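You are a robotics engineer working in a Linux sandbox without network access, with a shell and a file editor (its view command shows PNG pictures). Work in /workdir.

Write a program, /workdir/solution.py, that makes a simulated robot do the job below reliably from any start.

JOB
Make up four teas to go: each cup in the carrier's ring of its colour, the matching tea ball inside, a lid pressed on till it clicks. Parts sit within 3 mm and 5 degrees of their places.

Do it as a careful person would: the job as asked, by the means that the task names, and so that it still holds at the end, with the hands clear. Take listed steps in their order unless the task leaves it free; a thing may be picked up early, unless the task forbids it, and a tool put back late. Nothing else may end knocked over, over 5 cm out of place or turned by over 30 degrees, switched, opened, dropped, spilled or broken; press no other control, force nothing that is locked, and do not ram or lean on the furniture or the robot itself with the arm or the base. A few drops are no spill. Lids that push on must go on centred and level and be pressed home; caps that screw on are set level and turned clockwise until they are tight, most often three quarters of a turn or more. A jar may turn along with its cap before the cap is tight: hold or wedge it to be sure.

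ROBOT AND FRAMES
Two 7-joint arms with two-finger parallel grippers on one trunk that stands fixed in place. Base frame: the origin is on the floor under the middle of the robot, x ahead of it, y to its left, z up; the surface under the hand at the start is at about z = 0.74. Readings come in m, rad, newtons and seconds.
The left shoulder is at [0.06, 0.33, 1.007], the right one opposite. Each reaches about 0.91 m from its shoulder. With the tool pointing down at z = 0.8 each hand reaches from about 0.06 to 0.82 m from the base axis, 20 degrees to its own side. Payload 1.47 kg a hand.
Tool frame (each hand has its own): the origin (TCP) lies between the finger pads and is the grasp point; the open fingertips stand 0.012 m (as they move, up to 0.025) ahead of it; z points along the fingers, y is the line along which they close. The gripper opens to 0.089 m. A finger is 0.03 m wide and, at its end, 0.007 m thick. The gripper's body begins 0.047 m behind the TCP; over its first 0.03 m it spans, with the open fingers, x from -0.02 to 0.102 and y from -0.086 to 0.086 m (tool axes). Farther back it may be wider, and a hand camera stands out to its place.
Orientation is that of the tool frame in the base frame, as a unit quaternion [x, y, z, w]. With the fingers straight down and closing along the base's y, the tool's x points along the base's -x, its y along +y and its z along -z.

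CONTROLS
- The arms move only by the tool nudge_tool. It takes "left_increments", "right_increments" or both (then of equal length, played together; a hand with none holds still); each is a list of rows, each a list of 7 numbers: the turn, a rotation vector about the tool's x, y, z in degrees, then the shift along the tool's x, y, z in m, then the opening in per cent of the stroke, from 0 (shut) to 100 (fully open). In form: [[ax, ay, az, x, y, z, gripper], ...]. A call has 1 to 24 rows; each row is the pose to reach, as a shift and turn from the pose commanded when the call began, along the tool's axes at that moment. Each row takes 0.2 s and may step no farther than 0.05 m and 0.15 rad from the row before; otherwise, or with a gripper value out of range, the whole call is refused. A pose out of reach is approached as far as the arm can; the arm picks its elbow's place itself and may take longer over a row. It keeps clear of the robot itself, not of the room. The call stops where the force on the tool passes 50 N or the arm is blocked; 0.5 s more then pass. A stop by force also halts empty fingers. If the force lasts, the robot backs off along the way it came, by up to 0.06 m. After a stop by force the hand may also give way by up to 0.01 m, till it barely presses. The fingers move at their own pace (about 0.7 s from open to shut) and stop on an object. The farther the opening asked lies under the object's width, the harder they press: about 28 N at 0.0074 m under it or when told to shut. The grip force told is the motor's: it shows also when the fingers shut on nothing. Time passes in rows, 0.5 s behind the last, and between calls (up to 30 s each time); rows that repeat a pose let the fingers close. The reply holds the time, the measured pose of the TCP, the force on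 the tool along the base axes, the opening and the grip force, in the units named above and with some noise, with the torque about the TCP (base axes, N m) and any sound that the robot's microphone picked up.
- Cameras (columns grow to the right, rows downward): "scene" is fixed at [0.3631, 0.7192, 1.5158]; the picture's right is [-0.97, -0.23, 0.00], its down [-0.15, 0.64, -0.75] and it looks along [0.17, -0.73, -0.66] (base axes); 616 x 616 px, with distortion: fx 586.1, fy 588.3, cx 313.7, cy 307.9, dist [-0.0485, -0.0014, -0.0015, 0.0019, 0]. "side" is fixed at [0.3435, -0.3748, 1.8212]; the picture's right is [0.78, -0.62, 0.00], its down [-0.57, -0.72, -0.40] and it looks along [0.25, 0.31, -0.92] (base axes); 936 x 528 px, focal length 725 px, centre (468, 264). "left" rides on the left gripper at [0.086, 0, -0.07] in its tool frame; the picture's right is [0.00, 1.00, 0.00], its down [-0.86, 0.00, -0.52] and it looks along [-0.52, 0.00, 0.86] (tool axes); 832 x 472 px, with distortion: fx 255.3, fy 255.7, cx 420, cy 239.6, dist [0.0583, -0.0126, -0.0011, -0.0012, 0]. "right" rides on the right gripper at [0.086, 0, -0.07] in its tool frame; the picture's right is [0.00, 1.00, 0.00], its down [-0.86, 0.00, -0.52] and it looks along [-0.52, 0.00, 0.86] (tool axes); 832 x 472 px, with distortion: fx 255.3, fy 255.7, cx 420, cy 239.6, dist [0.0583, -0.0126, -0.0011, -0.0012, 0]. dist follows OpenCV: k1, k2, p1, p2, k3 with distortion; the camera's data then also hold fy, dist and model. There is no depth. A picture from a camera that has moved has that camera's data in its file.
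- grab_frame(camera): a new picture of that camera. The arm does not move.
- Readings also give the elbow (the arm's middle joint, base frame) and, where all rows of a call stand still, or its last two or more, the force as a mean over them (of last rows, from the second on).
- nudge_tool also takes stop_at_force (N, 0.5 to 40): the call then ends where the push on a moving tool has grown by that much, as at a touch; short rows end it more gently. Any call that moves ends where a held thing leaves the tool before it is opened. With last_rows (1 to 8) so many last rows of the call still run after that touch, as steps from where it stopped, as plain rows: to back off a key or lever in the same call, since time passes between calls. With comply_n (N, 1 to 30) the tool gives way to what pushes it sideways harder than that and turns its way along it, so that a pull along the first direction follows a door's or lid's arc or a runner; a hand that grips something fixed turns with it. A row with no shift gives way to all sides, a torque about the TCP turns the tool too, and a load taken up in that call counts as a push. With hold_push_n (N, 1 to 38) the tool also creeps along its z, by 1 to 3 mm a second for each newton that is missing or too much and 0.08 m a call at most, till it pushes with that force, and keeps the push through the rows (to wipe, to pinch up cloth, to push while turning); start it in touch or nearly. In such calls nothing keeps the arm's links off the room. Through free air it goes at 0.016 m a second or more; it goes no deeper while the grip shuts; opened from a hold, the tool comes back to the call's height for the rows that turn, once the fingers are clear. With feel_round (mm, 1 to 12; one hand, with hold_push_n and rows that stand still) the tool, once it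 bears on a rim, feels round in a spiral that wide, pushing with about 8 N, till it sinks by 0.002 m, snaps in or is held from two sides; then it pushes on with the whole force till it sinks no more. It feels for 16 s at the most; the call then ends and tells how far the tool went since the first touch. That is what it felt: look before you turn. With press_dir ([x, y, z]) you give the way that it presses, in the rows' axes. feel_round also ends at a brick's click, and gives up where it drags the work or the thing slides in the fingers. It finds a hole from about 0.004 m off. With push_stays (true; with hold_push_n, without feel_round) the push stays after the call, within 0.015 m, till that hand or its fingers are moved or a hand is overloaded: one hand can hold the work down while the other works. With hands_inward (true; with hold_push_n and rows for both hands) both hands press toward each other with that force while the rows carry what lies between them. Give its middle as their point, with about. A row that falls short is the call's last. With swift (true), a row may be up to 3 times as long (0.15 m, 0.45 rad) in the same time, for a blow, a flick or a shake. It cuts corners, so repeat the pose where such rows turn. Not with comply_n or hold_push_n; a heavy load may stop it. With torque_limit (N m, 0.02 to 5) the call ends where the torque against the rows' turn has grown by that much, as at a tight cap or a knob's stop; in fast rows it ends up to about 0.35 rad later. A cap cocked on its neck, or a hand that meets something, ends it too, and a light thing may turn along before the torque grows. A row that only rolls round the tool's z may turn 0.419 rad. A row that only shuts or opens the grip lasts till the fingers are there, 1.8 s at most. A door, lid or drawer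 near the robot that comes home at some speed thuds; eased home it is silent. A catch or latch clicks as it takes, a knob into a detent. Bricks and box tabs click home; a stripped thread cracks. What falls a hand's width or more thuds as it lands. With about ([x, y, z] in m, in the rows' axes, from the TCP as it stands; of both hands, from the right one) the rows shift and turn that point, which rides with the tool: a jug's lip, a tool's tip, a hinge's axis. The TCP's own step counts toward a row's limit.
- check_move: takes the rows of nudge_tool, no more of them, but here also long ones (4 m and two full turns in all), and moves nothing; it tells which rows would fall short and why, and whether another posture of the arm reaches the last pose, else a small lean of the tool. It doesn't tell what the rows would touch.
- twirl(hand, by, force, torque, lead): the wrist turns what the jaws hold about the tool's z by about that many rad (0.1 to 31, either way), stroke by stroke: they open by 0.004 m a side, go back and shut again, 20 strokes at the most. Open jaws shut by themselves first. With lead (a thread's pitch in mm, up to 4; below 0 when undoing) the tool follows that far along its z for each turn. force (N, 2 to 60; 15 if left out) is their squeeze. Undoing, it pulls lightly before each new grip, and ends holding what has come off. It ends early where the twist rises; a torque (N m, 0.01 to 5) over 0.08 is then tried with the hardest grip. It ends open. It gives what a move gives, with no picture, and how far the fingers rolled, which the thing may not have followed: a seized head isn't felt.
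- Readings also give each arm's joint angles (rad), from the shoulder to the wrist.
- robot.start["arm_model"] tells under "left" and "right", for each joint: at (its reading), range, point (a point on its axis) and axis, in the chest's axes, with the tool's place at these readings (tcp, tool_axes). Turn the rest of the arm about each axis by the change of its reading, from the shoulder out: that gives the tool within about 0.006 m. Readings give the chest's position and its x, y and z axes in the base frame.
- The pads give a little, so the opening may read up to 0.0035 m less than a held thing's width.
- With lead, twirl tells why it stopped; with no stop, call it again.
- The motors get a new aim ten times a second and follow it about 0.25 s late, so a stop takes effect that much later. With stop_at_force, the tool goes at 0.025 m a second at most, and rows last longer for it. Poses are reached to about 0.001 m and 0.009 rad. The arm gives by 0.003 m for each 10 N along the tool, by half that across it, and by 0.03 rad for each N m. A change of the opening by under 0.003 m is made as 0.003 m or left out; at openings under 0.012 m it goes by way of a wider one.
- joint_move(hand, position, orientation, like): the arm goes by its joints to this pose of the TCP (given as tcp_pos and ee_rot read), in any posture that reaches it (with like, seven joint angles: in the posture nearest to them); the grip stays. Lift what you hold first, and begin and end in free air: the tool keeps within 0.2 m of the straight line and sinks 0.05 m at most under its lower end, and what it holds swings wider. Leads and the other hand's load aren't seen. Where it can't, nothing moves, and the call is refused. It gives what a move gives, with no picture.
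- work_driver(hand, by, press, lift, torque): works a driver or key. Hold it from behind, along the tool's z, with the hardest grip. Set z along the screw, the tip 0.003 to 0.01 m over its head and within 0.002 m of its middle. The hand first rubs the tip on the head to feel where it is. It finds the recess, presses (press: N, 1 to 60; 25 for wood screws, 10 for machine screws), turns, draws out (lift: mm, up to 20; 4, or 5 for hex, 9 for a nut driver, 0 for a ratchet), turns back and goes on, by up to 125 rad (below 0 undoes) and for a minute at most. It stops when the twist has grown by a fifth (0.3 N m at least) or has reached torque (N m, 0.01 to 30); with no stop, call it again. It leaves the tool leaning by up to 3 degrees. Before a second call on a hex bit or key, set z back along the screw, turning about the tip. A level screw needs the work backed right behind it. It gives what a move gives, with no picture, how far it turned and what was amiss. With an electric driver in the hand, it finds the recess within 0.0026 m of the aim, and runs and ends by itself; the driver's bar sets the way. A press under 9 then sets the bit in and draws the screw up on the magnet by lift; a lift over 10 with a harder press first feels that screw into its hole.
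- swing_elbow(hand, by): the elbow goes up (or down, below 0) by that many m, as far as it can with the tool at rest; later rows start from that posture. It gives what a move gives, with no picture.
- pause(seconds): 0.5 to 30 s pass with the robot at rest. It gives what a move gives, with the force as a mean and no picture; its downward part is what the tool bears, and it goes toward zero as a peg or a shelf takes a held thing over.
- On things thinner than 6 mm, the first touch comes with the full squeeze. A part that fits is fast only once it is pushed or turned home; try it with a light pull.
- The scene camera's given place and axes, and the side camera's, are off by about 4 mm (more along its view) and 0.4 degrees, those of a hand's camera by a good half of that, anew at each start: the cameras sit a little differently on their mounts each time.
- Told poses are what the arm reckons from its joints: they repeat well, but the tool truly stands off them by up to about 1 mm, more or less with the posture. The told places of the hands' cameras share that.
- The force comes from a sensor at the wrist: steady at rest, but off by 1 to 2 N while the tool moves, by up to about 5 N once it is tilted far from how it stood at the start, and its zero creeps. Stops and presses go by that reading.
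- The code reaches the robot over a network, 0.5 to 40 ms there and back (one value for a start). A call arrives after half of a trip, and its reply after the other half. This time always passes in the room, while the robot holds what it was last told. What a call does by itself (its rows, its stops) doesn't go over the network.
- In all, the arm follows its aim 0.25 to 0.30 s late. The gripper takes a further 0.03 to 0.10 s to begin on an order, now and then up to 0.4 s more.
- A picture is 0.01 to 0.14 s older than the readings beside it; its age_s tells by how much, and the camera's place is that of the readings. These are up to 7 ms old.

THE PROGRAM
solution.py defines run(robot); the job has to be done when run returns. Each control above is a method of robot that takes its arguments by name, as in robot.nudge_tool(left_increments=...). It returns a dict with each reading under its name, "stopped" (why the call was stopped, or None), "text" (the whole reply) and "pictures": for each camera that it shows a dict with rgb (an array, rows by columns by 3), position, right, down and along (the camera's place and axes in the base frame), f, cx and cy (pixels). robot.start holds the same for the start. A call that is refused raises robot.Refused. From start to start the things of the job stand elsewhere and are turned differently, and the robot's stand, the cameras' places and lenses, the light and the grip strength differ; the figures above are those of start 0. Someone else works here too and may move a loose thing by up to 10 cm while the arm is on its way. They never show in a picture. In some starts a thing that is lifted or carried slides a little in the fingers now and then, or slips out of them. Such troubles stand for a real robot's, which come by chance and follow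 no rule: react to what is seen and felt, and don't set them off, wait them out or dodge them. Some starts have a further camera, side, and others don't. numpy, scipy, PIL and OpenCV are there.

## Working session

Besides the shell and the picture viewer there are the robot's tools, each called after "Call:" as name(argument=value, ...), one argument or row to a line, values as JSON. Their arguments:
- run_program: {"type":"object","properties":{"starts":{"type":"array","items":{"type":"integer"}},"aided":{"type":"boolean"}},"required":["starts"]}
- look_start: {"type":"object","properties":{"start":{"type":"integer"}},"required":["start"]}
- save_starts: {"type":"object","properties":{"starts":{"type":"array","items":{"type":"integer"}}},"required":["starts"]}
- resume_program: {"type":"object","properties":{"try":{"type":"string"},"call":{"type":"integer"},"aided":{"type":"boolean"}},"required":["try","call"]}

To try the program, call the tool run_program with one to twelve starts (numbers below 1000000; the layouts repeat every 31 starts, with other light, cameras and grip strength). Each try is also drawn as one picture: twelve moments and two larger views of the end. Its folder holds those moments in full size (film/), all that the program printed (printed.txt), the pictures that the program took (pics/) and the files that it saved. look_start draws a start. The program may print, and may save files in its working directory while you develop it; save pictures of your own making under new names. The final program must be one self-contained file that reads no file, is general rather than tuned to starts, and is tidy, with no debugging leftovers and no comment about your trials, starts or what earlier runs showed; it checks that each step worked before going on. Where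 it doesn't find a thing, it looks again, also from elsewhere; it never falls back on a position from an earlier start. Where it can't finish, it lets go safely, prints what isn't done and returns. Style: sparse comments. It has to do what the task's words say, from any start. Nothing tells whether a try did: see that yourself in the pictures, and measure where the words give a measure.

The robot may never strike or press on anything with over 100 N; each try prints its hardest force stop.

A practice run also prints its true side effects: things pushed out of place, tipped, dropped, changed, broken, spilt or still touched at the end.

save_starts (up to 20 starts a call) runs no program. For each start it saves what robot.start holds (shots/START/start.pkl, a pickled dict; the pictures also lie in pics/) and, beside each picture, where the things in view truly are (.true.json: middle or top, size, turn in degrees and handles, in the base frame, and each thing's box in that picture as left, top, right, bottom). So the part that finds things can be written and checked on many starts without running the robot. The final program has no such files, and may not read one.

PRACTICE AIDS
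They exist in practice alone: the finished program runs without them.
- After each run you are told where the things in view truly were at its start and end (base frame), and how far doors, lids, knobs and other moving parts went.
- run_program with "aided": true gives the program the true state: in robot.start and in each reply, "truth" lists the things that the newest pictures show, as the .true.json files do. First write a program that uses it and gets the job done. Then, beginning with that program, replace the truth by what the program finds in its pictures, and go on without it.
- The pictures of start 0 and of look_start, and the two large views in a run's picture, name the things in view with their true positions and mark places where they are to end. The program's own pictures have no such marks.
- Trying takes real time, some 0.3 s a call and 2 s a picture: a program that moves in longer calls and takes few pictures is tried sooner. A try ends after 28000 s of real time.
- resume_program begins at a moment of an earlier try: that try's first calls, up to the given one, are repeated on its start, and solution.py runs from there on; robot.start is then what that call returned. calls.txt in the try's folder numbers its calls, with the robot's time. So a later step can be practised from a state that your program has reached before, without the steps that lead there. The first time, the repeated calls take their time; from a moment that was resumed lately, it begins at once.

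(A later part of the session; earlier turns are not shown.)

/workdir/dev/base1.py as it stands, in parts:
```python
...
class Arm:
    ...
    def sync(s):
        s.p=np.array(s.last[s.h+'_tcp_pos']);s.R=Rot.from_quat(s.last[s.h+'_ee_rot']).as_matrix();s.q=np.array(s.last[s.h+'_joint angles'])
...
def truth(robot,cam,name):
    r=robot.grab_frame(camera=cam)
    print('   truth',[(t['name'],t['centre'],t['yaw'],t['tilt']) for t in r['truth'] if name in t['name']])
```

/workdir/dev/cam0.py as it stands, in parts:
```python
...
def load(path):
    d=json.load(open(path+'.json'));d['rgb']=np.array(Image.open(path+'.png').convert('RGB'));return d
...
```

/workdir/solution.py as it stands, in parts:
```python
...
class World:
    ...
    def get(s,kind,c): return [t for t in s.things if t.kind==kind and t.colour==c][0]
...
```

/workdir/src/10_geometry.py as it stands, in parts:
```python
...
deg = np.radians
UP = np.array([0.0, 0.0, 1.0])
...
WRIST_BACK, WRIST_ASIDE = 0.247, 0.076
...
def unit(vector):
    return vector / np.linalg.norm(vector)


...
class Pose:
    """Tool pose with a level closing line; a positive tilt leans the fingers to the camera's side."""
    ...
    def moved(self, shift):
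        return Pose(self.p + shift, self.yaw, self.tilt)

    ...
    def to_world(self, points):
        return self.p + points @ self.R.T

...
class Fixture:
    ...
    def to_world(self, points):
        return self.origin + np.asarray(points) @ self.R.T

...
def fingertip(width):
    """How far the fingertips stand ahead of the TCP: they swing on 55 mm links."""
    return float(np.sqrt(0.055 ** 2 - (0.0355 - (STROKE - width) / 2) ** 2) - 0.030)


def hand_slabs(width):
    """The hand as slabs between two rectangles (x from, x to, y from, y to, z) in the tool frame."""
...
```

View /workdir/tmp/b.png

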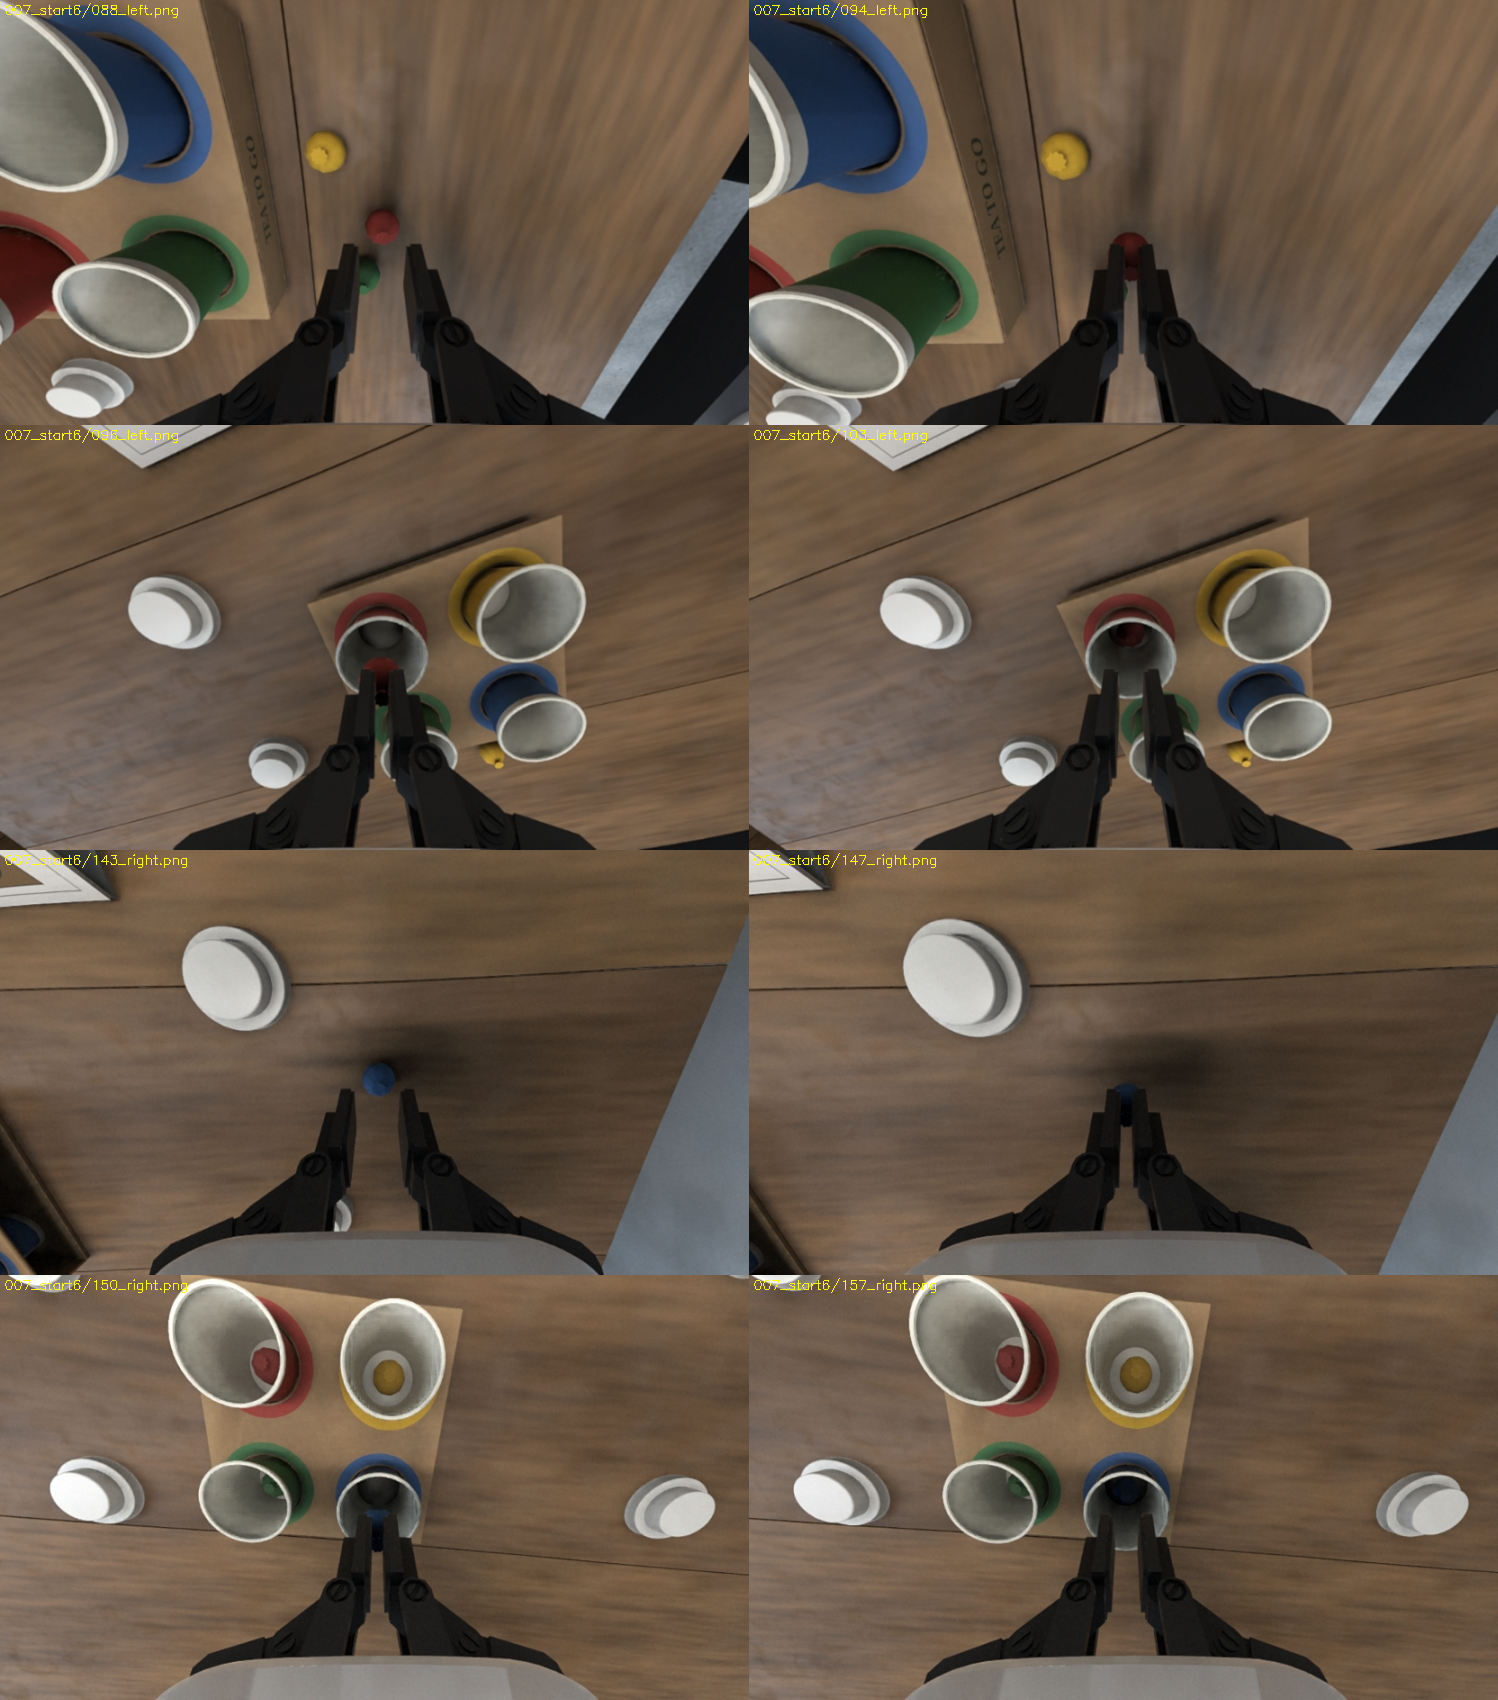

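```bash
cd /workdir && grep -n -A8 'body' runs/007_start3/printed.txt | cut -c1-230 | head -24; grep -A6 'rim 5\|rim 4' runs/007_start16/printed.txt | cut -c1-200; python3 - <<'E'
import json,glob,pickle,numpy as np
for s in range(20):
    T={}
    for f in glob.glob(f'shots/{s}/pics/*.true.json'):
        for t in json.load(open(f))['things']: T[(t['name'],tuple(t['centre']))]=t
    d=pickle.load(open(f'shots/{s}/start.pkl','rb'))
    car=[t for t in T.values() if 'carrier' in t['name']][0]
    lf=[t for t in T.values() if 'leaflet' in t['name']]
    oth=[(t['name'],t['centre'][:2]) for t in T.values() if not any(k in t['name'] for k in ('cup','tea ball','leaflet'))]
    print(s,car['centre'][:2],(lf[0]['centre'][:2],lf[0]['yaw']) if lf else None,np.round(d['left_tcp_pos'],2),np.round(d['right_tcp_pos'],2),oth)
E
```

```text
26:yellow ball yellow right body 58 3.33 [ 0.66 -0.36  0.74] plan s 0.7
27-  shut right [ 0.8927 -0.1889  0.7679] yt [214.  58.] w 0.0253 28.0 F [-1.9  0.9  1. ] q [-0.   1.3  0.4  0.8  1.1  0.2 -1.6]  []
28-  lifted right [ 0.8931 -0.1895  0.7878] yt [214.  58.] w 0.0253 27.9 F [-1.9  0.8  0.8] q [-0.   1.3  0.3  0.9  1.1  0.2 -1.6]  []
29-  over right [ 0.6505 -0.3496  0.7978] yt [137.  58.] w 0.0253 28.0 F [-2.9  0.6 -0.2] q [-0.5  1.4  1.2  1.7  0.8 -1.7 -1. ]  []
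30-  down [ 0.0004  0.0011 -0.0001] right [ 0.6519 -0.3494  0.7672] yt [137.  58.] w 0.0249 27.8 F [-2.9  0.6  0. ] q [-0.4  1.4  1.   1.7  0.8 -1.6 -0.9] stopped in row 3 (right hand): the force on the tool changed by as much as 
31-     truth differs: yellow ball [ 0.6604 -0.3588  0.7399] [ 0.661  -0.356   0.7395] tilt 0 [0.74, 0.769]
32-yellow ball yellow right knob 0 0.3 None plan s 0.0
33-  OFF right [ 0.6586 -0.3539  0.8744] yt [172.   8.] w 0.0244 0.0 F [-0.6 -0.2  0.5] q [-0.2  1.3  1.2  0.5  1.9 -1.5 -2.7]  []
34-TROUBLE the right arm does not get to its pose
yellow cup yellow left rim 50 3.02 [0.72 0.33 0.74] plan s 0.4
  shut left [0.9301 0.2607 0.8126] yt [175.  50.] w 0.0548 8.0 F [0.1 1.2 3.8] q [ 0.   1.4  0.1  0.7 -0.2  0.2  0.1]  []
     truth differs: yellow cup [0.9312 0.2603 0.7583] [0.933 0.262 0.759] tilt 1 [0.758, 0.832]
  lifted left [0.9293 0.2611 0.8309] yt [175.  50.] w 0.0548 8.2 F [0.1 0.5 1.3] q [ 0.   1.3  0.1  0.7 -0.2  0.2  0.1]  []
  over left [0.7164 0.3279 0.8427] yt [172.  50.] w 0.0548 8.5 F [0.1 0.4 1.2] q [-0.2  0.6  0.1  2.1 -0.3 -0.4  0.1]  []
  down [0.0006 0.0005 0.0008] left [0.7169 0.3297 0.8125] yt [172.  50.] w 0.0548 8.2 F [0.3 0.6 2. ] q [-0.2  0.7  0.1  2.1 -0.3 -0.5  0.1] stopped in row 3 (left hand): the force on the tool changed
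yellow cup yellow left rim 15 0.59 None plan s 0.0
0 [0.655, -0.05] None [0.46 0.04 0.99] [ 0.49 -0.44  0.99] []
1 [0.655, 0.0] None [0.46 0.03 1.03] [ 0.37 -0.27  1.09] []
2 [0.655, 0.15] None [0.41 0.22 1.06] [ 0.45 -0.1   1.04] []
3 [0.605, 0.0] ([0.849, 0.075], -86.0) [0.45 0.08 1.02] [ 0.39 -0.25  1.09] []
4 [0.605, 0.15] None [0.4  0.35 1.07] [ 0.5  -0.08  1.01] []
5 [0.605, 0.0] None [0.46 0.21 1.05] [ 0.37 -0.12  1.09] []
6 [0.705, 0.05] None [0.46 0.18 1.  ] [ 0.43 -0.18  1.05] []
7 [0.605, 0.1] None [0.38 0.1  1.06] [ 0.48 -0.38  1.  ] []
8 [0.605, 0.0] None [0.41 0.21 1.08] [ 0.42 -0.19  1.04] []
9 [0.605, 0.05] None [0.43 0.18 1.06] [ 0.45 -0.24  1.02] []
10 [0.605, 0.05] None [0.45 0.11 1.02] [ 0.4  -0.23  1.05] []
11 [0.705, 0.05] None [0.39 0.04 1.06] [ 0.44 -0.35  1.08] []
12 [0.605, 0.0] None [0.39 0.03 1.09] [ 0.5  -0.32  0.99] []
13 [0.605, 0.1] None [0.42 0.2  1.03] [ 0.5  -0.09  1.01] []
14 [0.605, 0.05] None [0.43 0.17 1.06] [ 0.41 -0.22  1.05] []
15 [0.605, -0.05] None [0.39 0.05 1.07] [ 0.37 -0.27  1.09] []
16 [0.655, 0.0] None [0.38 0.08 1.08] [ 0.57 -0.33  0.99] []
17 [0.605, -0.05] None [0.39 0.05 1.09] [ 0.51 -0.4   1.07] []
18 [0.605, 0.05] None [0.44 0.16 1.05] [ 0.4  -0.23  1.07] []
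19 [0.605, 0.0] None [0.4  0.23 1.05] [ 0.42 -0.2   1.03] []
```

```bash
cd /workdir && df -h . | tail -1; cat dev/base1.py; grep -n -B3 -A6 'press 12' runs/007_start6/printed.txt | cut -c1-170 | head -30; sed -n '165,190p' runs/007_start6/calls.txt
```

```text
/dev/vda        252G  1.7G   80G   3% /
import numpy as np, pickle, time
from scipy.spatial.transform import Rotation as Rot
def rv(v): return Rot.from_rotvec(v).as_matrix()
def log(R): return Rot.from_matrix(R).as_rotvec()
DOWN=np.diag([-1.,1,-1])
def ori(yaw=0,tilt=0):
    "tilt>0: fingers lean toward the camera's side"
    return rv([0,0,np.radians(yaw)])@DOWN@rv([0,np.radians(tilt),0])
class Arm:
    def __init__(s,robot,h):
        s.r=robot;s.h=h;s.last=robot.start;s.g=min(100,robot.start[h+'_gripper_width']/0.0887*100)
        s.sh=np.array([0.06,0.33 if h=='left' else -0.33])
        s.sync()
    def sync(s):
        s.p=np.array(s.last[s.h+'_tcp_pos']);s.R=Rot.from_quat(s.last[s.h+'_ee_rot']).as_matrix();s.q=np.array(s.last[s.h+'_joint angles'])
    def az(s,p): return np.degrees(np.arctan2(p[1]-s.sh[1],p[0]-s.sh[0]))
    def state(s):
        y=s.R[:,1];yaw=np.degrees(np.arctan2(-y[0],y[1]))
        psi=180+np.degrees(s.q[6])*(1 if s.h=='left' else -1)
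        yaw+=360*np.round((psi+s.az(s.p)-yaw)/360)
        t=np.degrees(log(ori(yaw).T@s.R)[1])
        return yaw,t
    def go(s,p=None,yaw=None,tilt=None,g=None,step=0.04,hold=0,**kw):
        y0,t0=s.state();p0=s.p.copy()
        p=p0 if p is None else np.array(p,float);yaw=y0 if yaw is None else yaw;tilt=t0 if tilt is None else tilt
        if g is not None:s.g=g
        n=max(1,int(np.ceil(max(np.linalg.norm(p-p0)/step,np.radians(np.hypot(yaw-y0,tilt-t0))/0.125))))
        poses=[(p0+(p-p0)*k/n,ori(y0+(yaw-y0)*k/n,t0+(tilt-t0)*k/n)) for k in range(1,n+1)]
        poses+=[poses[-1]]*hold
        while poses:
            rows=[[float(x) for x in (*np.degrees(log(s.R.T@R)),*(s.R.T@(P-s.p)),s.g)] for P,R in poses[:24]]
            poses=poses[24:]
            s.last=s.r.nudge_tool(**{s.h+'_increments':rows},**kw);s.sync()
            if s.last['stopped']:break
        s.err=s.p-p
        return s.last
    def show(s,tag=''):
        l=s.last;h=s.h
        std=('stopped','text','time','truth','pictures','chest')
        print(tag,'t',l['time'],'p',l[h+'_tcp_pos'],'err',(s.err*1000).round(1),'yt',np.round(s.state(),1),'F',l[h+'_contact_force'],'T',l[h+'_torque'],'w',l[h+'_gripper_width'],l[h+'_gripper_force'],'q',s.q.round(2),'stop',l['stopped'],{k:v for k,v in l.items() if not k.startswith(std+('left_','right_')) and 'allow' not in k})
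def truth(robot,cam,name):
    r=robot.grab_frame(camera=cam)
    print('   truth',[(t['name'],t['centre'],t['yaw'],t['tilt']) for t in r['truth'] if name in t['name']])
47-  lifted left [0.8222 0.2706 0.7974] yt [176.  18.] w 0.0416 7.2 F [ 0.  -0.1 -0.1] q [ 0.2  1.1 -0.2  1.   0.2  0.8 -0.1]  []
48-  over left [0.7506 0.0972 0.8705] yt [177.  18.] w 0.0464 18.8 F [ 0.1  0.  -0.2] q [ 0.5  0.8 -0.3  1.3  0.1  0.8  0.2]  []
49-  down [ 0.     -0.0001  0.001 ] left [0.7526 0.0981 0.8495] yt [178.  18.] w 0.0476 26.8 F [-0.1 -0.2  0.7] q [ 0.5  0.8 -0.3  1.3  0.1  0.7  0.2] stopped in row 2 (l
50:  press 12 [ 0.0015 -0.0013  0.0007] left [0.7541 0.0969 0.8492] yt [178.  19.] w 0.0476 26.7 F [-2.9  0.1 11.2] q [ 0.5  0.8 -0.3  1.3  0.1  0.7  0.3]  []
51-  press 18 [ 0.0026 -0.0011 -0.001 ] left [0.7552 0.0971 0.8475] yt [178.  19.] w 0.0476 27.0 F [-3.9  1.3 15.4] q [ 0.5  0.8 -0.3  1.3  0.1  0.7  0.3]  ['snap']
52-lid yellow right boss 32 3.36 [ 0.72 -0.18  0.74] plan s 0.4
53-  shut right [ 0.8794 -0.2612  0.7794] yt [185.  32.] w 0.0413 8.1 F [-0.6  0.4  0.1] q [ 0.2  1.3 -0.3  0.9  0.5  0.5 -0.2]  []
54-  lifted right [ 0.8802 -0.2611  0.7991] yt [185.  32.] w 0.0413 7.6 F [-0.7  0.1 -0.4] q [ 0.3  1.2 -0.4  0.9  0.5  0.5 -0.2]  []
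55-  over right [ 0.7158 -0.1798  0.8082] yt [185.  32.] w 0.0413 7.6 F [-0.7  0.  -0.3] q [ 0.6  0.7 -0.4  1.8  0.6  0.1 -0.3]  []
56-  down [ 0.0002 -0.0006  0.0001] right [ 0.716  -0.1814  0.7793] yt [185.  32.] w 0.0413 7.8 F [-0.5  0.3  0.2] q [ 0.6  0.7 -0.3  1.8  0.6  0.1 -0.3] stopped in row 3
--
59-  lifted right [ 0.7186 -0.1818  0.7976] yt [193.  18.] w 0.042 6.8 F [-0.5 -0.3 -0.5] q [ 0.6  0.8 -0.4  1.6  0.5  0.5 -0.3]  []
60-  over right [0.7557 0.0026 0.8705] yt [205.  18.] w 0.0472 23.1 F [-0.5 -0.1  0.2] q [ 0.6  1.  -0.4  0.9  0.4  0.9 -0.1]  []
61-  down [-0.0005 -0.0006  0.0008] right [0.7542 0.002  0.8493] yt [205.  18.] w 0.0476 26.5 F [-0.2 -0.1  0.4] q [ 0.6  1.  -0.3  1.   0.4  0.9 -0.1] stopped in row 3 (
62:  press 12 [0.0011 0.0004 0.0007] right [0.7558 0.003  0.8492] yt [205.  19.] w 0.0476 25.8 F [-3.8 -2.  11.4] q [ 0.6  1.  -0.3  1.   0.4  0.9 -0.1]  []
63-  press 18 [0.0013 0.0003 0.0005] right [0.756  0.0029 0.849 ] yt [205.  19.] w 0.048 26.4 F [-6.4 -2.7 16.6] q [ 0.6  1.  -0.3  1.   0.4  0.9 -0.2]  []
64-  press 22 [ 0.0023  0.0006 -0.001 ] right [0.757  0.0032 0.8475] yt [205.  19.] w 0.048 26.8 F [-6.2 -3.  19.9] q [ 0.6  1.  -0.3  1.   0.4  0.9 -0.2]  ['snap']
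65-lid green left boss 0 0.29 None plan s 0.0
66-  shut left [0.6267 0.2712 0.7737] yt [174.  -0.] w 0.0416 7.8 F [0.  0.  0.2] q [ 0.4  0.6 -0.4  1.8  0.3  0.8 -0.2]  []
67-  lifted left [0.6266 0.271  0.7936] yt [174.  -0.] w 0.0416 7.9 F [ 0.1 -0.2 -0.2] q [ 0.4  0.6 -0.4  1.8  0.3  0.8 -0.2]  []
68-  over left [0.6586 0.0978 0.8659] yt [174.  -0.] w 0.0467 20.7 F [ 0.  -0.1  0. ] q [ 0.6  0.7 -0.3  1.3  0.2  1.1  0.1]  []
69-  down [-0.      0.0006  0.0007] left [0.6586 0.0984 0.8446] yt [174.  -0.] w 0.048 27.3 F [0.5 0.3 0.9] q [ 0.6  0.7 -0.3  1.4  0.3  1.1  0.1] stopped in row 3 (left 
70:  press 12 [ 0.0018 -0.0001  0.0005] left [0.6604 0.0977 0.8444] yt [174.   0.] w 0.048 27.9 F [-4.   1.2 12.4] q [ 0.6  0.7 -0.3  1.4  0.3  1.1  0.1]  []
71-  press 18 [ 0.0019 -0.0002  0.0004] left [0.6605 0.0976 0.8443] yt [174.   0.] w 0.048 27.8 F [-5.3  1.3 17.7] q [ 0.6  0.7 -0.3  1.4  0.3  1.1  0.1]  []
72-  press 22 [ 0.0032 -0.0007 -0.0015] left [0.6618 0.0971 0.8424] yt [174.   0.] w 0.048 27.8 F [-5.   1.9 19.9] q [ 0.6  0.7 -0.3  1.4  0.3  1.1  0.1]  ['snap']
73-lid blue right boss 0 0.3 None plan s 0.0
74-  shut right [ 0.6609 -0.2923  0.7746] yt [184.  -0.] w 0.0416 8.3 F [-0.9 -0.1  0.2] q [ 0.5  0.8 -0.6  1.6  0.5  0.9 -0.3]  []
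75-  lifted right [ 0.6614 -0.2928  0.7945] yt [184.  -0.] w 0.0416 8.2 F [-0.8 -0.3 -0.5] q [ 0.6  0.8 -0.6  1.6  0.5  0.9 -0.3]  []
76-  over right [0.6586 0.003  0.8681] yt [194.   0.] w 0.0472 20.2 F [-1.3 -0.1 -0.2] q [ 0.8  0.9 -0.5  1.   0.4  1.3  0.1]  []
77-  down [0.0004 0.0002 0.0013] right [0.6611 0.0033 0.8454] yt [194.  -0.] w 0.048 26.4 F [-0.5  0.   0.7] q [ 0.8  1.  -0.5  1.   0.4  1.3  0.1] stopped in row 3 (righ
165 249.9 s grab_frame
166 251.9 s nudge_tool
167 251.9 s grab_frame
168 254.1 s nudge_tool
169 255.4 s nudge_tool
170 256.6 s nudge_tool
171 256.6 s grab_frame
172 259.5 s nudge_tool
173 259.5 s grab_frame
174 260.4 s nudge_tool
175 261.4 s nudge_tool
176 262.4 s nudge_tool
177 263.9 s nudge_tool
178 265.3 s nudge_tool
179 266.6 s nudge_tool
180 268.0 s nudge_tool
181 270.3 s nudge_tool
182 271.4 s nudge_tool
183 271.4 s grab_frame
184 275.2 s nudge_tool
185 278.8 s nudge_tool
186 278.8 s grab_frame
187 280.9 s nudge_tool
188 283.1 s nudge_tool
189 284.2 s nudge_tool
190 284.2 s grab_frame
```

```bash
cd /workdir && (cat dev/base1.py; cat <<'E'
def run(robot):
    print('arm_model' in robot.start)
    a=Arm(robot,'left');a.g=0.039/0.0887*100;p0=a.p.copy()
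    out=np.r_[p0[:2]-a.sh,0];out/=np.linalg.norm(out)
    def sh(tag):
        a.sync();l=a.last;print(tag,((a.p-p0)*1000).round(1),l['left_contact_force'],l['left_torque'],l['left_gripper_width'],l.get('heard'),l['stopped'])
    sh('start');truth(robot,'left','carrier')
    d=np.array([0,0,-1.])-0.4*out;d/=np.linalg.norm(d)
    for f in (8,14,18,22,26):
        a.last=robot.nudge_tool(left_increments=[[0,0,0,0,0,0,a.g]]*4,hold_push_n=f,press_dir=(d@a.R).tolist());sh(f)
        if a.last.get('heard'):break
    truth(robot,'left','carrier')
    a.last=robot.nudge_tool(left_increments=[[0,0,0,0,0,0,a.g]]*2);sh('after')
    truth(robot,'left','carrier')
E
) > solution.py
```

```text
(no output)
```

Call:
resume_program(
  try="007_start6",
  call=175,
  aided=true,
)

```text
start 6: the program ran to its end; ended at 270 s after 9 calls; force stops 0; side effects: togo lid blue is still touched; picture: runs/008_start6/film.png
truly, at the start (base frame, m): red cup middle [0.609, -0.176, 0.776], turned 59.0 degrees; red tea ball middle [0.529, 0.076, 0.754], turned 90.0 degrees; yellow cup middle [0.741, 0.385, 0.776], turned -124.0 degrees; yellow tea ball middle [0.568, 0.023, 0.754], turned -125.0 degrees; green cup middle [0.733, -0.142, 0.776], turned -160.0 degrees; green tea ball middle [0.542, 0.121, 0.754], turned 91.0 degrees; blue cup middle [0.75, 0.508, 0.776], turned -66.0 degrees; blue tea ball middle [0.81, -0.356, 0.754], turned 11.0 degrees; cup lid middle [0.627, 0.271, 0.751], turned -16.0 degrees; cup lid middle [0.661, -0.292, 0.751], turned 9.0 degrees; cup lid middle [0.822, 0.27, 0.751], turned -52.0 degrees; cup lid middle [0.884, -0.261, 0.751], turned 101.0 degrees; cup carrier middle [0.705, 0.05, 0.758], turned -90.0 degrees
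truly, at the end (base frame, m): red cup middle [0.755, 0.097, 0.78], turned 59.0 degrees; red tea ball middle [0.755, 0.096, 0.763], turned 160.0 degrees; yellow cup middle [0.756, 0.003, 0.78], turned -171.0 degrees; yellow tea ball middle [0.756, 0.003, 0.763], turned -111.0 degrees; green cup middle [0.658, 0.097, 0.78], turned -156.0 degrees; green tea ball middle [0.657, 0.098, 0.763], turned 93.0 degrees; blue cup middle [0.659, 0.003, 0.78], turned -124.0 degrees; blue tea ball middle [0.658, 0.003, 0.763], turned 18.0 degrees; cup lid middle [0.627, 0.271, 0.751], turned -16.0 degrees; cup lid middle [0.661, -0.292, 0.751], turned 9.0 degrees; cup lid middle [0.755, 0.097, 0.821], turned -49.0 degrees; cup lid middle [0.756, 0.004, 0.839], turned 114.0 degrees; cup carrier middle [0.706, 0.05, 0.758], turned -90.0 degrees; leaflet middle [1.022, 0.015, 0.873], turned -88.0 degrees
True
start [0. 0. 0.] [0.3, 0.1, -0.3] [-0.01, 0.05, -0.02] 0.0624 None None
   truth [('cup carrier', [0.706, 0.05, 0.758], -90.0, 0)]
8 [ -3.8  -1.7 -10.1] [0.3, 0.2, 0.1] [-0.03, 0.05, -0.01] 0.0392 None None
14 [-12.2  -3.4 -31.5] [0.3, 0.1, 0.2] [-0.01, 0.05, -0.02] 0.0392 None None
18 [-20.4  -6.3 -53.7] [0.3, 0.0, 0.1] [0.0, 0.05, 0.0] 0.0392 None None
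22 [-28.8  -8.7 -76.4] [0.2, 0.0, 0.1] [-0.01, 0.04, -0.01] 0.0392 None None
26 [-37.3 -11.1 -98.6] [0.2, -0.1, 0.0] [0.02, 0.04, -0.02] 0.0392 None None
   truth [('cup carrier', [0.706, 0.05, 0.758], -90.0, 0)]
after [-38.6 -11.3 -98.7] [0.2, -0.1, 0.4] [0.03, 0.03, -0.01] 0.0392 None None
   truth [('cup carrier', [0.706, 0.05, 0.758], -90.0, 0)]
```

```bash
cd /workdir && sed -i "/^def run/,\$ s/left/right/g" solution.py && tail -16 solution.py | head -5
```

```text
    r=robot.grab_frame(camera=cam)
    print('   truth',[(t['name'],t['centre'],t['yaw'],t['tilt']) for t in r['truth'] if name in t['name']])
def run(robot):
    print('arm_model' in robot.start)
    a=Arm(robot,'right');a.g=0.039/0.0887*100;p0=a.p.copy()
```

Call:
resume_program(
  try="007_start6",
  call=175,
  aided=true,
)

```text
start 6: the program ran to its end; ended at 269 s after 9 calls; force stops 0; side effects: togo lid blue is still touched; picture: runs/009_start6/film.png
truly, at the start (base frame, m): red cup middle [0.609, -0.176, 0.776], turned 59.0 degrees; red tea ball middle [0.529, 0.076, 0.754], turned 90.0 degrees; yellow cup middle [0.741, 0.385, 0.776], turned -124.0 degrees; yellow tea ball middle [0.568, 0.023, 0.754], turned -125.0 degrees; green cup middle [0.733, -0.142, 0.776], turned -160.0 degrees; green tea ball middle [0.542, 0.121, 0.754], turned 91.0 degrees; blue cup middle [0.75, 0.508, 0.776], turned -66.0 degrees; blue tea ball middle [0.81, -0.356, 0.754], turned 11.0 degrees; cup lid middle [0.627, 0.271, 0.751], turned -16.0 degrees; cup lid middle [0.661, -0.292, 0.751], turned 9.0 degrees; cup lid middle [0.822, 0.27, 0.751], turned -52.0 degrees; cup lid middle [0.884, -0.261, 0.751], turned 101.0 degrees; cup carrier middle [0.705, 0.05,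 0.758], turned -90.0 degrees
truly, at the end (base frame, m): red cup middle [0.755, 0.097, 0.78], turned 59.0 degrees; yellow cup middle [0.754, 0.002, 0.779], turned -171.0 degrees; green cup middle [0.658, 0.097, 0.78], turned -156.0 degrees; green tea ball middle [0.657, 0.098, 0.763], turned 93.0 degrees; blue cup middle [0.659, 0.002, 0.78], turned -125.0 degrees; blue tea ball middle [0.657, 0.003, 0.763], turned 18.0 degrees; cup lid middle [0.627, 0.271, 0.751], turned -16.0 degrees; cup lid middle [0.661, -0.292, 0.751], turned 9.0 degrees; cup lid middle [0.755, 0.097, 0.821], turned -50.0 degrees; cup lid middle [0.748, -0.001, 0.823], turned 114.0 degrees; cup carrier middle [0.706, 0.05, 0.758], turned -90.0 degrees; leaflet middle [1.022, 0.015, 0.873], turned -88.0 degrees
True
start [0. 0. 0.] [-0.7, -0.1, 0.0] [0.0, -0.07, -0.01] 0.0476 None None
   truth [('cup carrier', [0.706, 0.05, 0.758], -90.0, 0)]
8 [ -4.6  -1.9 -11.7] [-0.4, 0.4, 1.6] [0.02, -0.04, -0.01] 0.0476 None None
14 [ -6.8  -3.6 -15.4] [-0.2, 0.1, 10.4] [0.0, -0.12, -0.01] 0.0476 None None
18 [ -8.4  -4.5 -15.6] [0.3, 0.7, 16.9] [-0.01, -0.1, -0.03] 0.0476 None None
22 [ -9.   -4.8 -15.8] [-0.1, 0.6, 22.8] [0.02, 0.0, 0.0] 0.048 None None
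26 [ -9.7  -5.  -16. ] [0.1, 0.2, 27.2] [-0.01, -0.02, -0.01] 0.048 None None
   truth [('cup carrier', [0.706, 0.05, 0.758], -90.0, 0)]
after [ -9.7  -5.  -16. ] [-0.4, 0.1, 27.2] [0.02, -0.07, -0.01] 0.048 None None
   truth [('cup carrier', [0.706, 0.05, 0.758], -90.0, 0)]
```

```bash
cd /workdir && sed -i "s/-0.4\*out/-0.28*out/" solution.py
```

```text
(no output)
```

Call:
resume_program(
  try="007_start6",
  call=176,
  aided=true,
)

```text
start 6: the program ran to its end; ended at 270 s after 9 calls; force stops 0; side effects: togo lid blue is still touched; picture: runs/010_start6/film.png
truly, at the start (base frame, m): red cup middle [0.609, -0.176, 0.776], turned 59.0 degrees; red tea ball middle [0.529, 0.076, 0.754], turned 90.0 degrees; yellow cup middle [0.741, 0.385, 0.776], turned -124.0 degrees; yellow tea ball middle [0.568, 0.023, 0.754], turned -125.0 degrees; green cup middle [0.733, -0.142, 0.776], turned -160.0 degrees; green tea ball middle [0.542, 0.121, 0.754], turned 91.0 degrees; blue cup middle [0.75, 0.508, 0.776], turned -66.0 degrees; blue tea ball middle [0.81, -0.356, 0.754], turned 11.0 degrees; cup lid middle [0.627, 0.271, 0.751], turned -16.0 degrees; cup lid middle [0.661, -0.292, 0.751], turned 9.0 degrees; cup lid middle [0.822, 0.27, 0.751], turned -52.0 degrees; cup lid middle [0.884, -0.261, 0.751], turned 101.0 degrees; cup carrier middle [0.705, 0.05, 0.758], turned -90.0 degrees
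truly, at the end (base frame, m): red cup middle [0.755, 0.097, 0.78], turned 59.0 degrees; yellow cup middle [0.752, 0.001, 0.779], turned -171.0 degrees; green cup middle [0.658, 0.097, 0.78], turned -156.0 degrees; green tea ball middle [0.657, 0.097, 0.763], turned 93.0 degrees; blue cup middle [0.658, 0.002, 0.78], turned -125.0 degrees; blue tea ball middle [0.657, 0.003, 0.763], turned 18.0 degrees; cup lid middle [0.627, 0.271, 0.751], turned -16.0 degrees; cup lid middle [0.661, -0.292, 0.751], turned 9.0 degrees; cup lid middle [0.755, 0.097, 0.821], turned -50.0 degrees; cup lid middle [0.752, 0.001, 0.82], turned 114.0 degrees; cup carrier middle [0.706, 0.05, 0.758], turned -90.0 degrees; leaflet middle [1.022, 0.015, 0.873], turned -88.0 degrees
True
start [0. 0. 0.] [-0.6, -0.2, -0.3] [0.03, -0.07, 0.0] 0.0476 None None
   truth [('cup carrier', [0.706, 0.05, 0.758], -90.0, 0)]
8 [ -3.6  -1.3 -11.9] [-0.4, 0.2, 1.0] [0.04, -0.1, -0.01] 0.0476 None None
14 [ -4.5  -2.2 -14.9] [-1.8, 0.1, 11.4] [-0.08, -0.1, -0.02] 0.0476 None None
18 [ -4.5  -2.5 -15.2] [0.5, 1.2, 17.3] [0.01, -0.09, -0.02] 0.0476 None None
22 [ -4.4  -2.5 -15.4] [1.2, 1.4, 21.0] [0.03, -0.12, -0.01] 0.048 None None
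26 [ -5.2  -3.  -17.6] [2.9, 1.8, 23.9] [0.06, -0.12, -0.02] 0.048 snap None
   truth [('cup carrier', [0.706, 0.05, 0.758], -90.0, 0)]
after [ -5.3  -3.  -18. ] [2.2, 1.1, 23.4] [0.05, -0.11, -0.01] 0.048 None None
   truth [('cup carrier', [0.706, 0.05, 0.758], -90.0, 0)]
```

```bash
cd /workdir
cat src/10* > tmp/g.py; cat >> tmp/g.py <<'E'
def dense(width):
    P=[]
    for near,far in hand_slabs(width)[:3]:
        near,far=np.array(near),np.array(far)
        for s in np.linspace(0,1,30):
            x0,x1,y0,y1,z=near+s*(far-near);P+=[(x0,y1,z),(x1,y1,z)]
    return np.array(P)
for t in (0,4,8,10,12,15,18,22):
    res=[]
    for a in np.arange(0,0.0111,0.002):
        for drop in np.arange(0,0.04,0.001):
            pose=Pose((0,0,0),0,deg(t));pose=pose.moved(UP*(0.005+0.0236+drop)-pose.R@np.array([-a,0,fingertip(0.008)]))
            P=pose.to_world(dense(0.012));P=P[P[:,2]<0.072]
            if (np.hypot(P[:,0],P[:,1])<=np.interp(P[:,2],(0.005,0.072),(0.022,0.029))).all():break
        res.append(round(drop*1000))
    print(t,res)
def bend(sh,pose):
    axis=pose.R[:,2];c=pose.p-WRIST_BACK*axis;back=sh-c;w=c+WRIST_ASIDE*unit(back-(back@axis)*axis)
    line=w-sh;d=np.linalg.norm(line);out=unit(line*[1,1,0])
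    pitch=np.arcsin(line[2]/d)-np.arccos(np.clip((0.3512**2+d*d-0.2977**2)/(2*0.3512*d),-1,1))-deg(12.75)
    return round(axis@(np.sin(pitch)*out-np.cos(pitch)*UP),2),round(axis@np.cross(UP,out),2)
L=np.array([.06,.33,1.007]);Rr=L*[1,-1,1]
for sh,p,y,t,q in [(L,(.9301,.2607,.8126),175,50,'-.2 .2'),(L,(.7164,.3279,.8427),172,50,'-.3 -.4'),(Rr,(.8927,-.1889,.7679),214,58,'1.1 .2'),(Rr,(.6505,-.3496,.7978),137,58,'.8 -1.7'),(Rr,(.7158,-.1798,.8082),185,32,'.6 .1'),(Rr,(.66,-.29,.7746),184,0,'.5 .9')]:
    print(bend(sh,Pose(p,deg(y),deg(t))),q)
E
python3 tmp/g.py
```

```text
0 [0, 4, 17, 31, 34, 39]
4 [0, 0, 11, 24, 32, 38]
8 [4, 2, 4, 17, 31, 35]
10 [9, 4, 3, 13, 27, 33]
12 [15, 6, 4, 9, 22, 31]
15 [22, 14, 6, 5, 16, 28]
18 [27, 20, 13, 7, 9, 22]
22 [30, 25, 20, 15, 9, 16]
(np.float64(0.19), np.float64(-0.01)) -.2 .2
(np.float64(-0.41), np.float64(-0.12)) -.3 -.4
(np.float64(-0.08), np.float64(0.39)) 1.1 .2
(np.float64(-0.31), np.float64(-0.68)) .8 -1.7
(np.float64(0.07), np.float64(-0.09)) .6 .1
(np.float64(0.72), np.float64(0.0)) .5 .9
```

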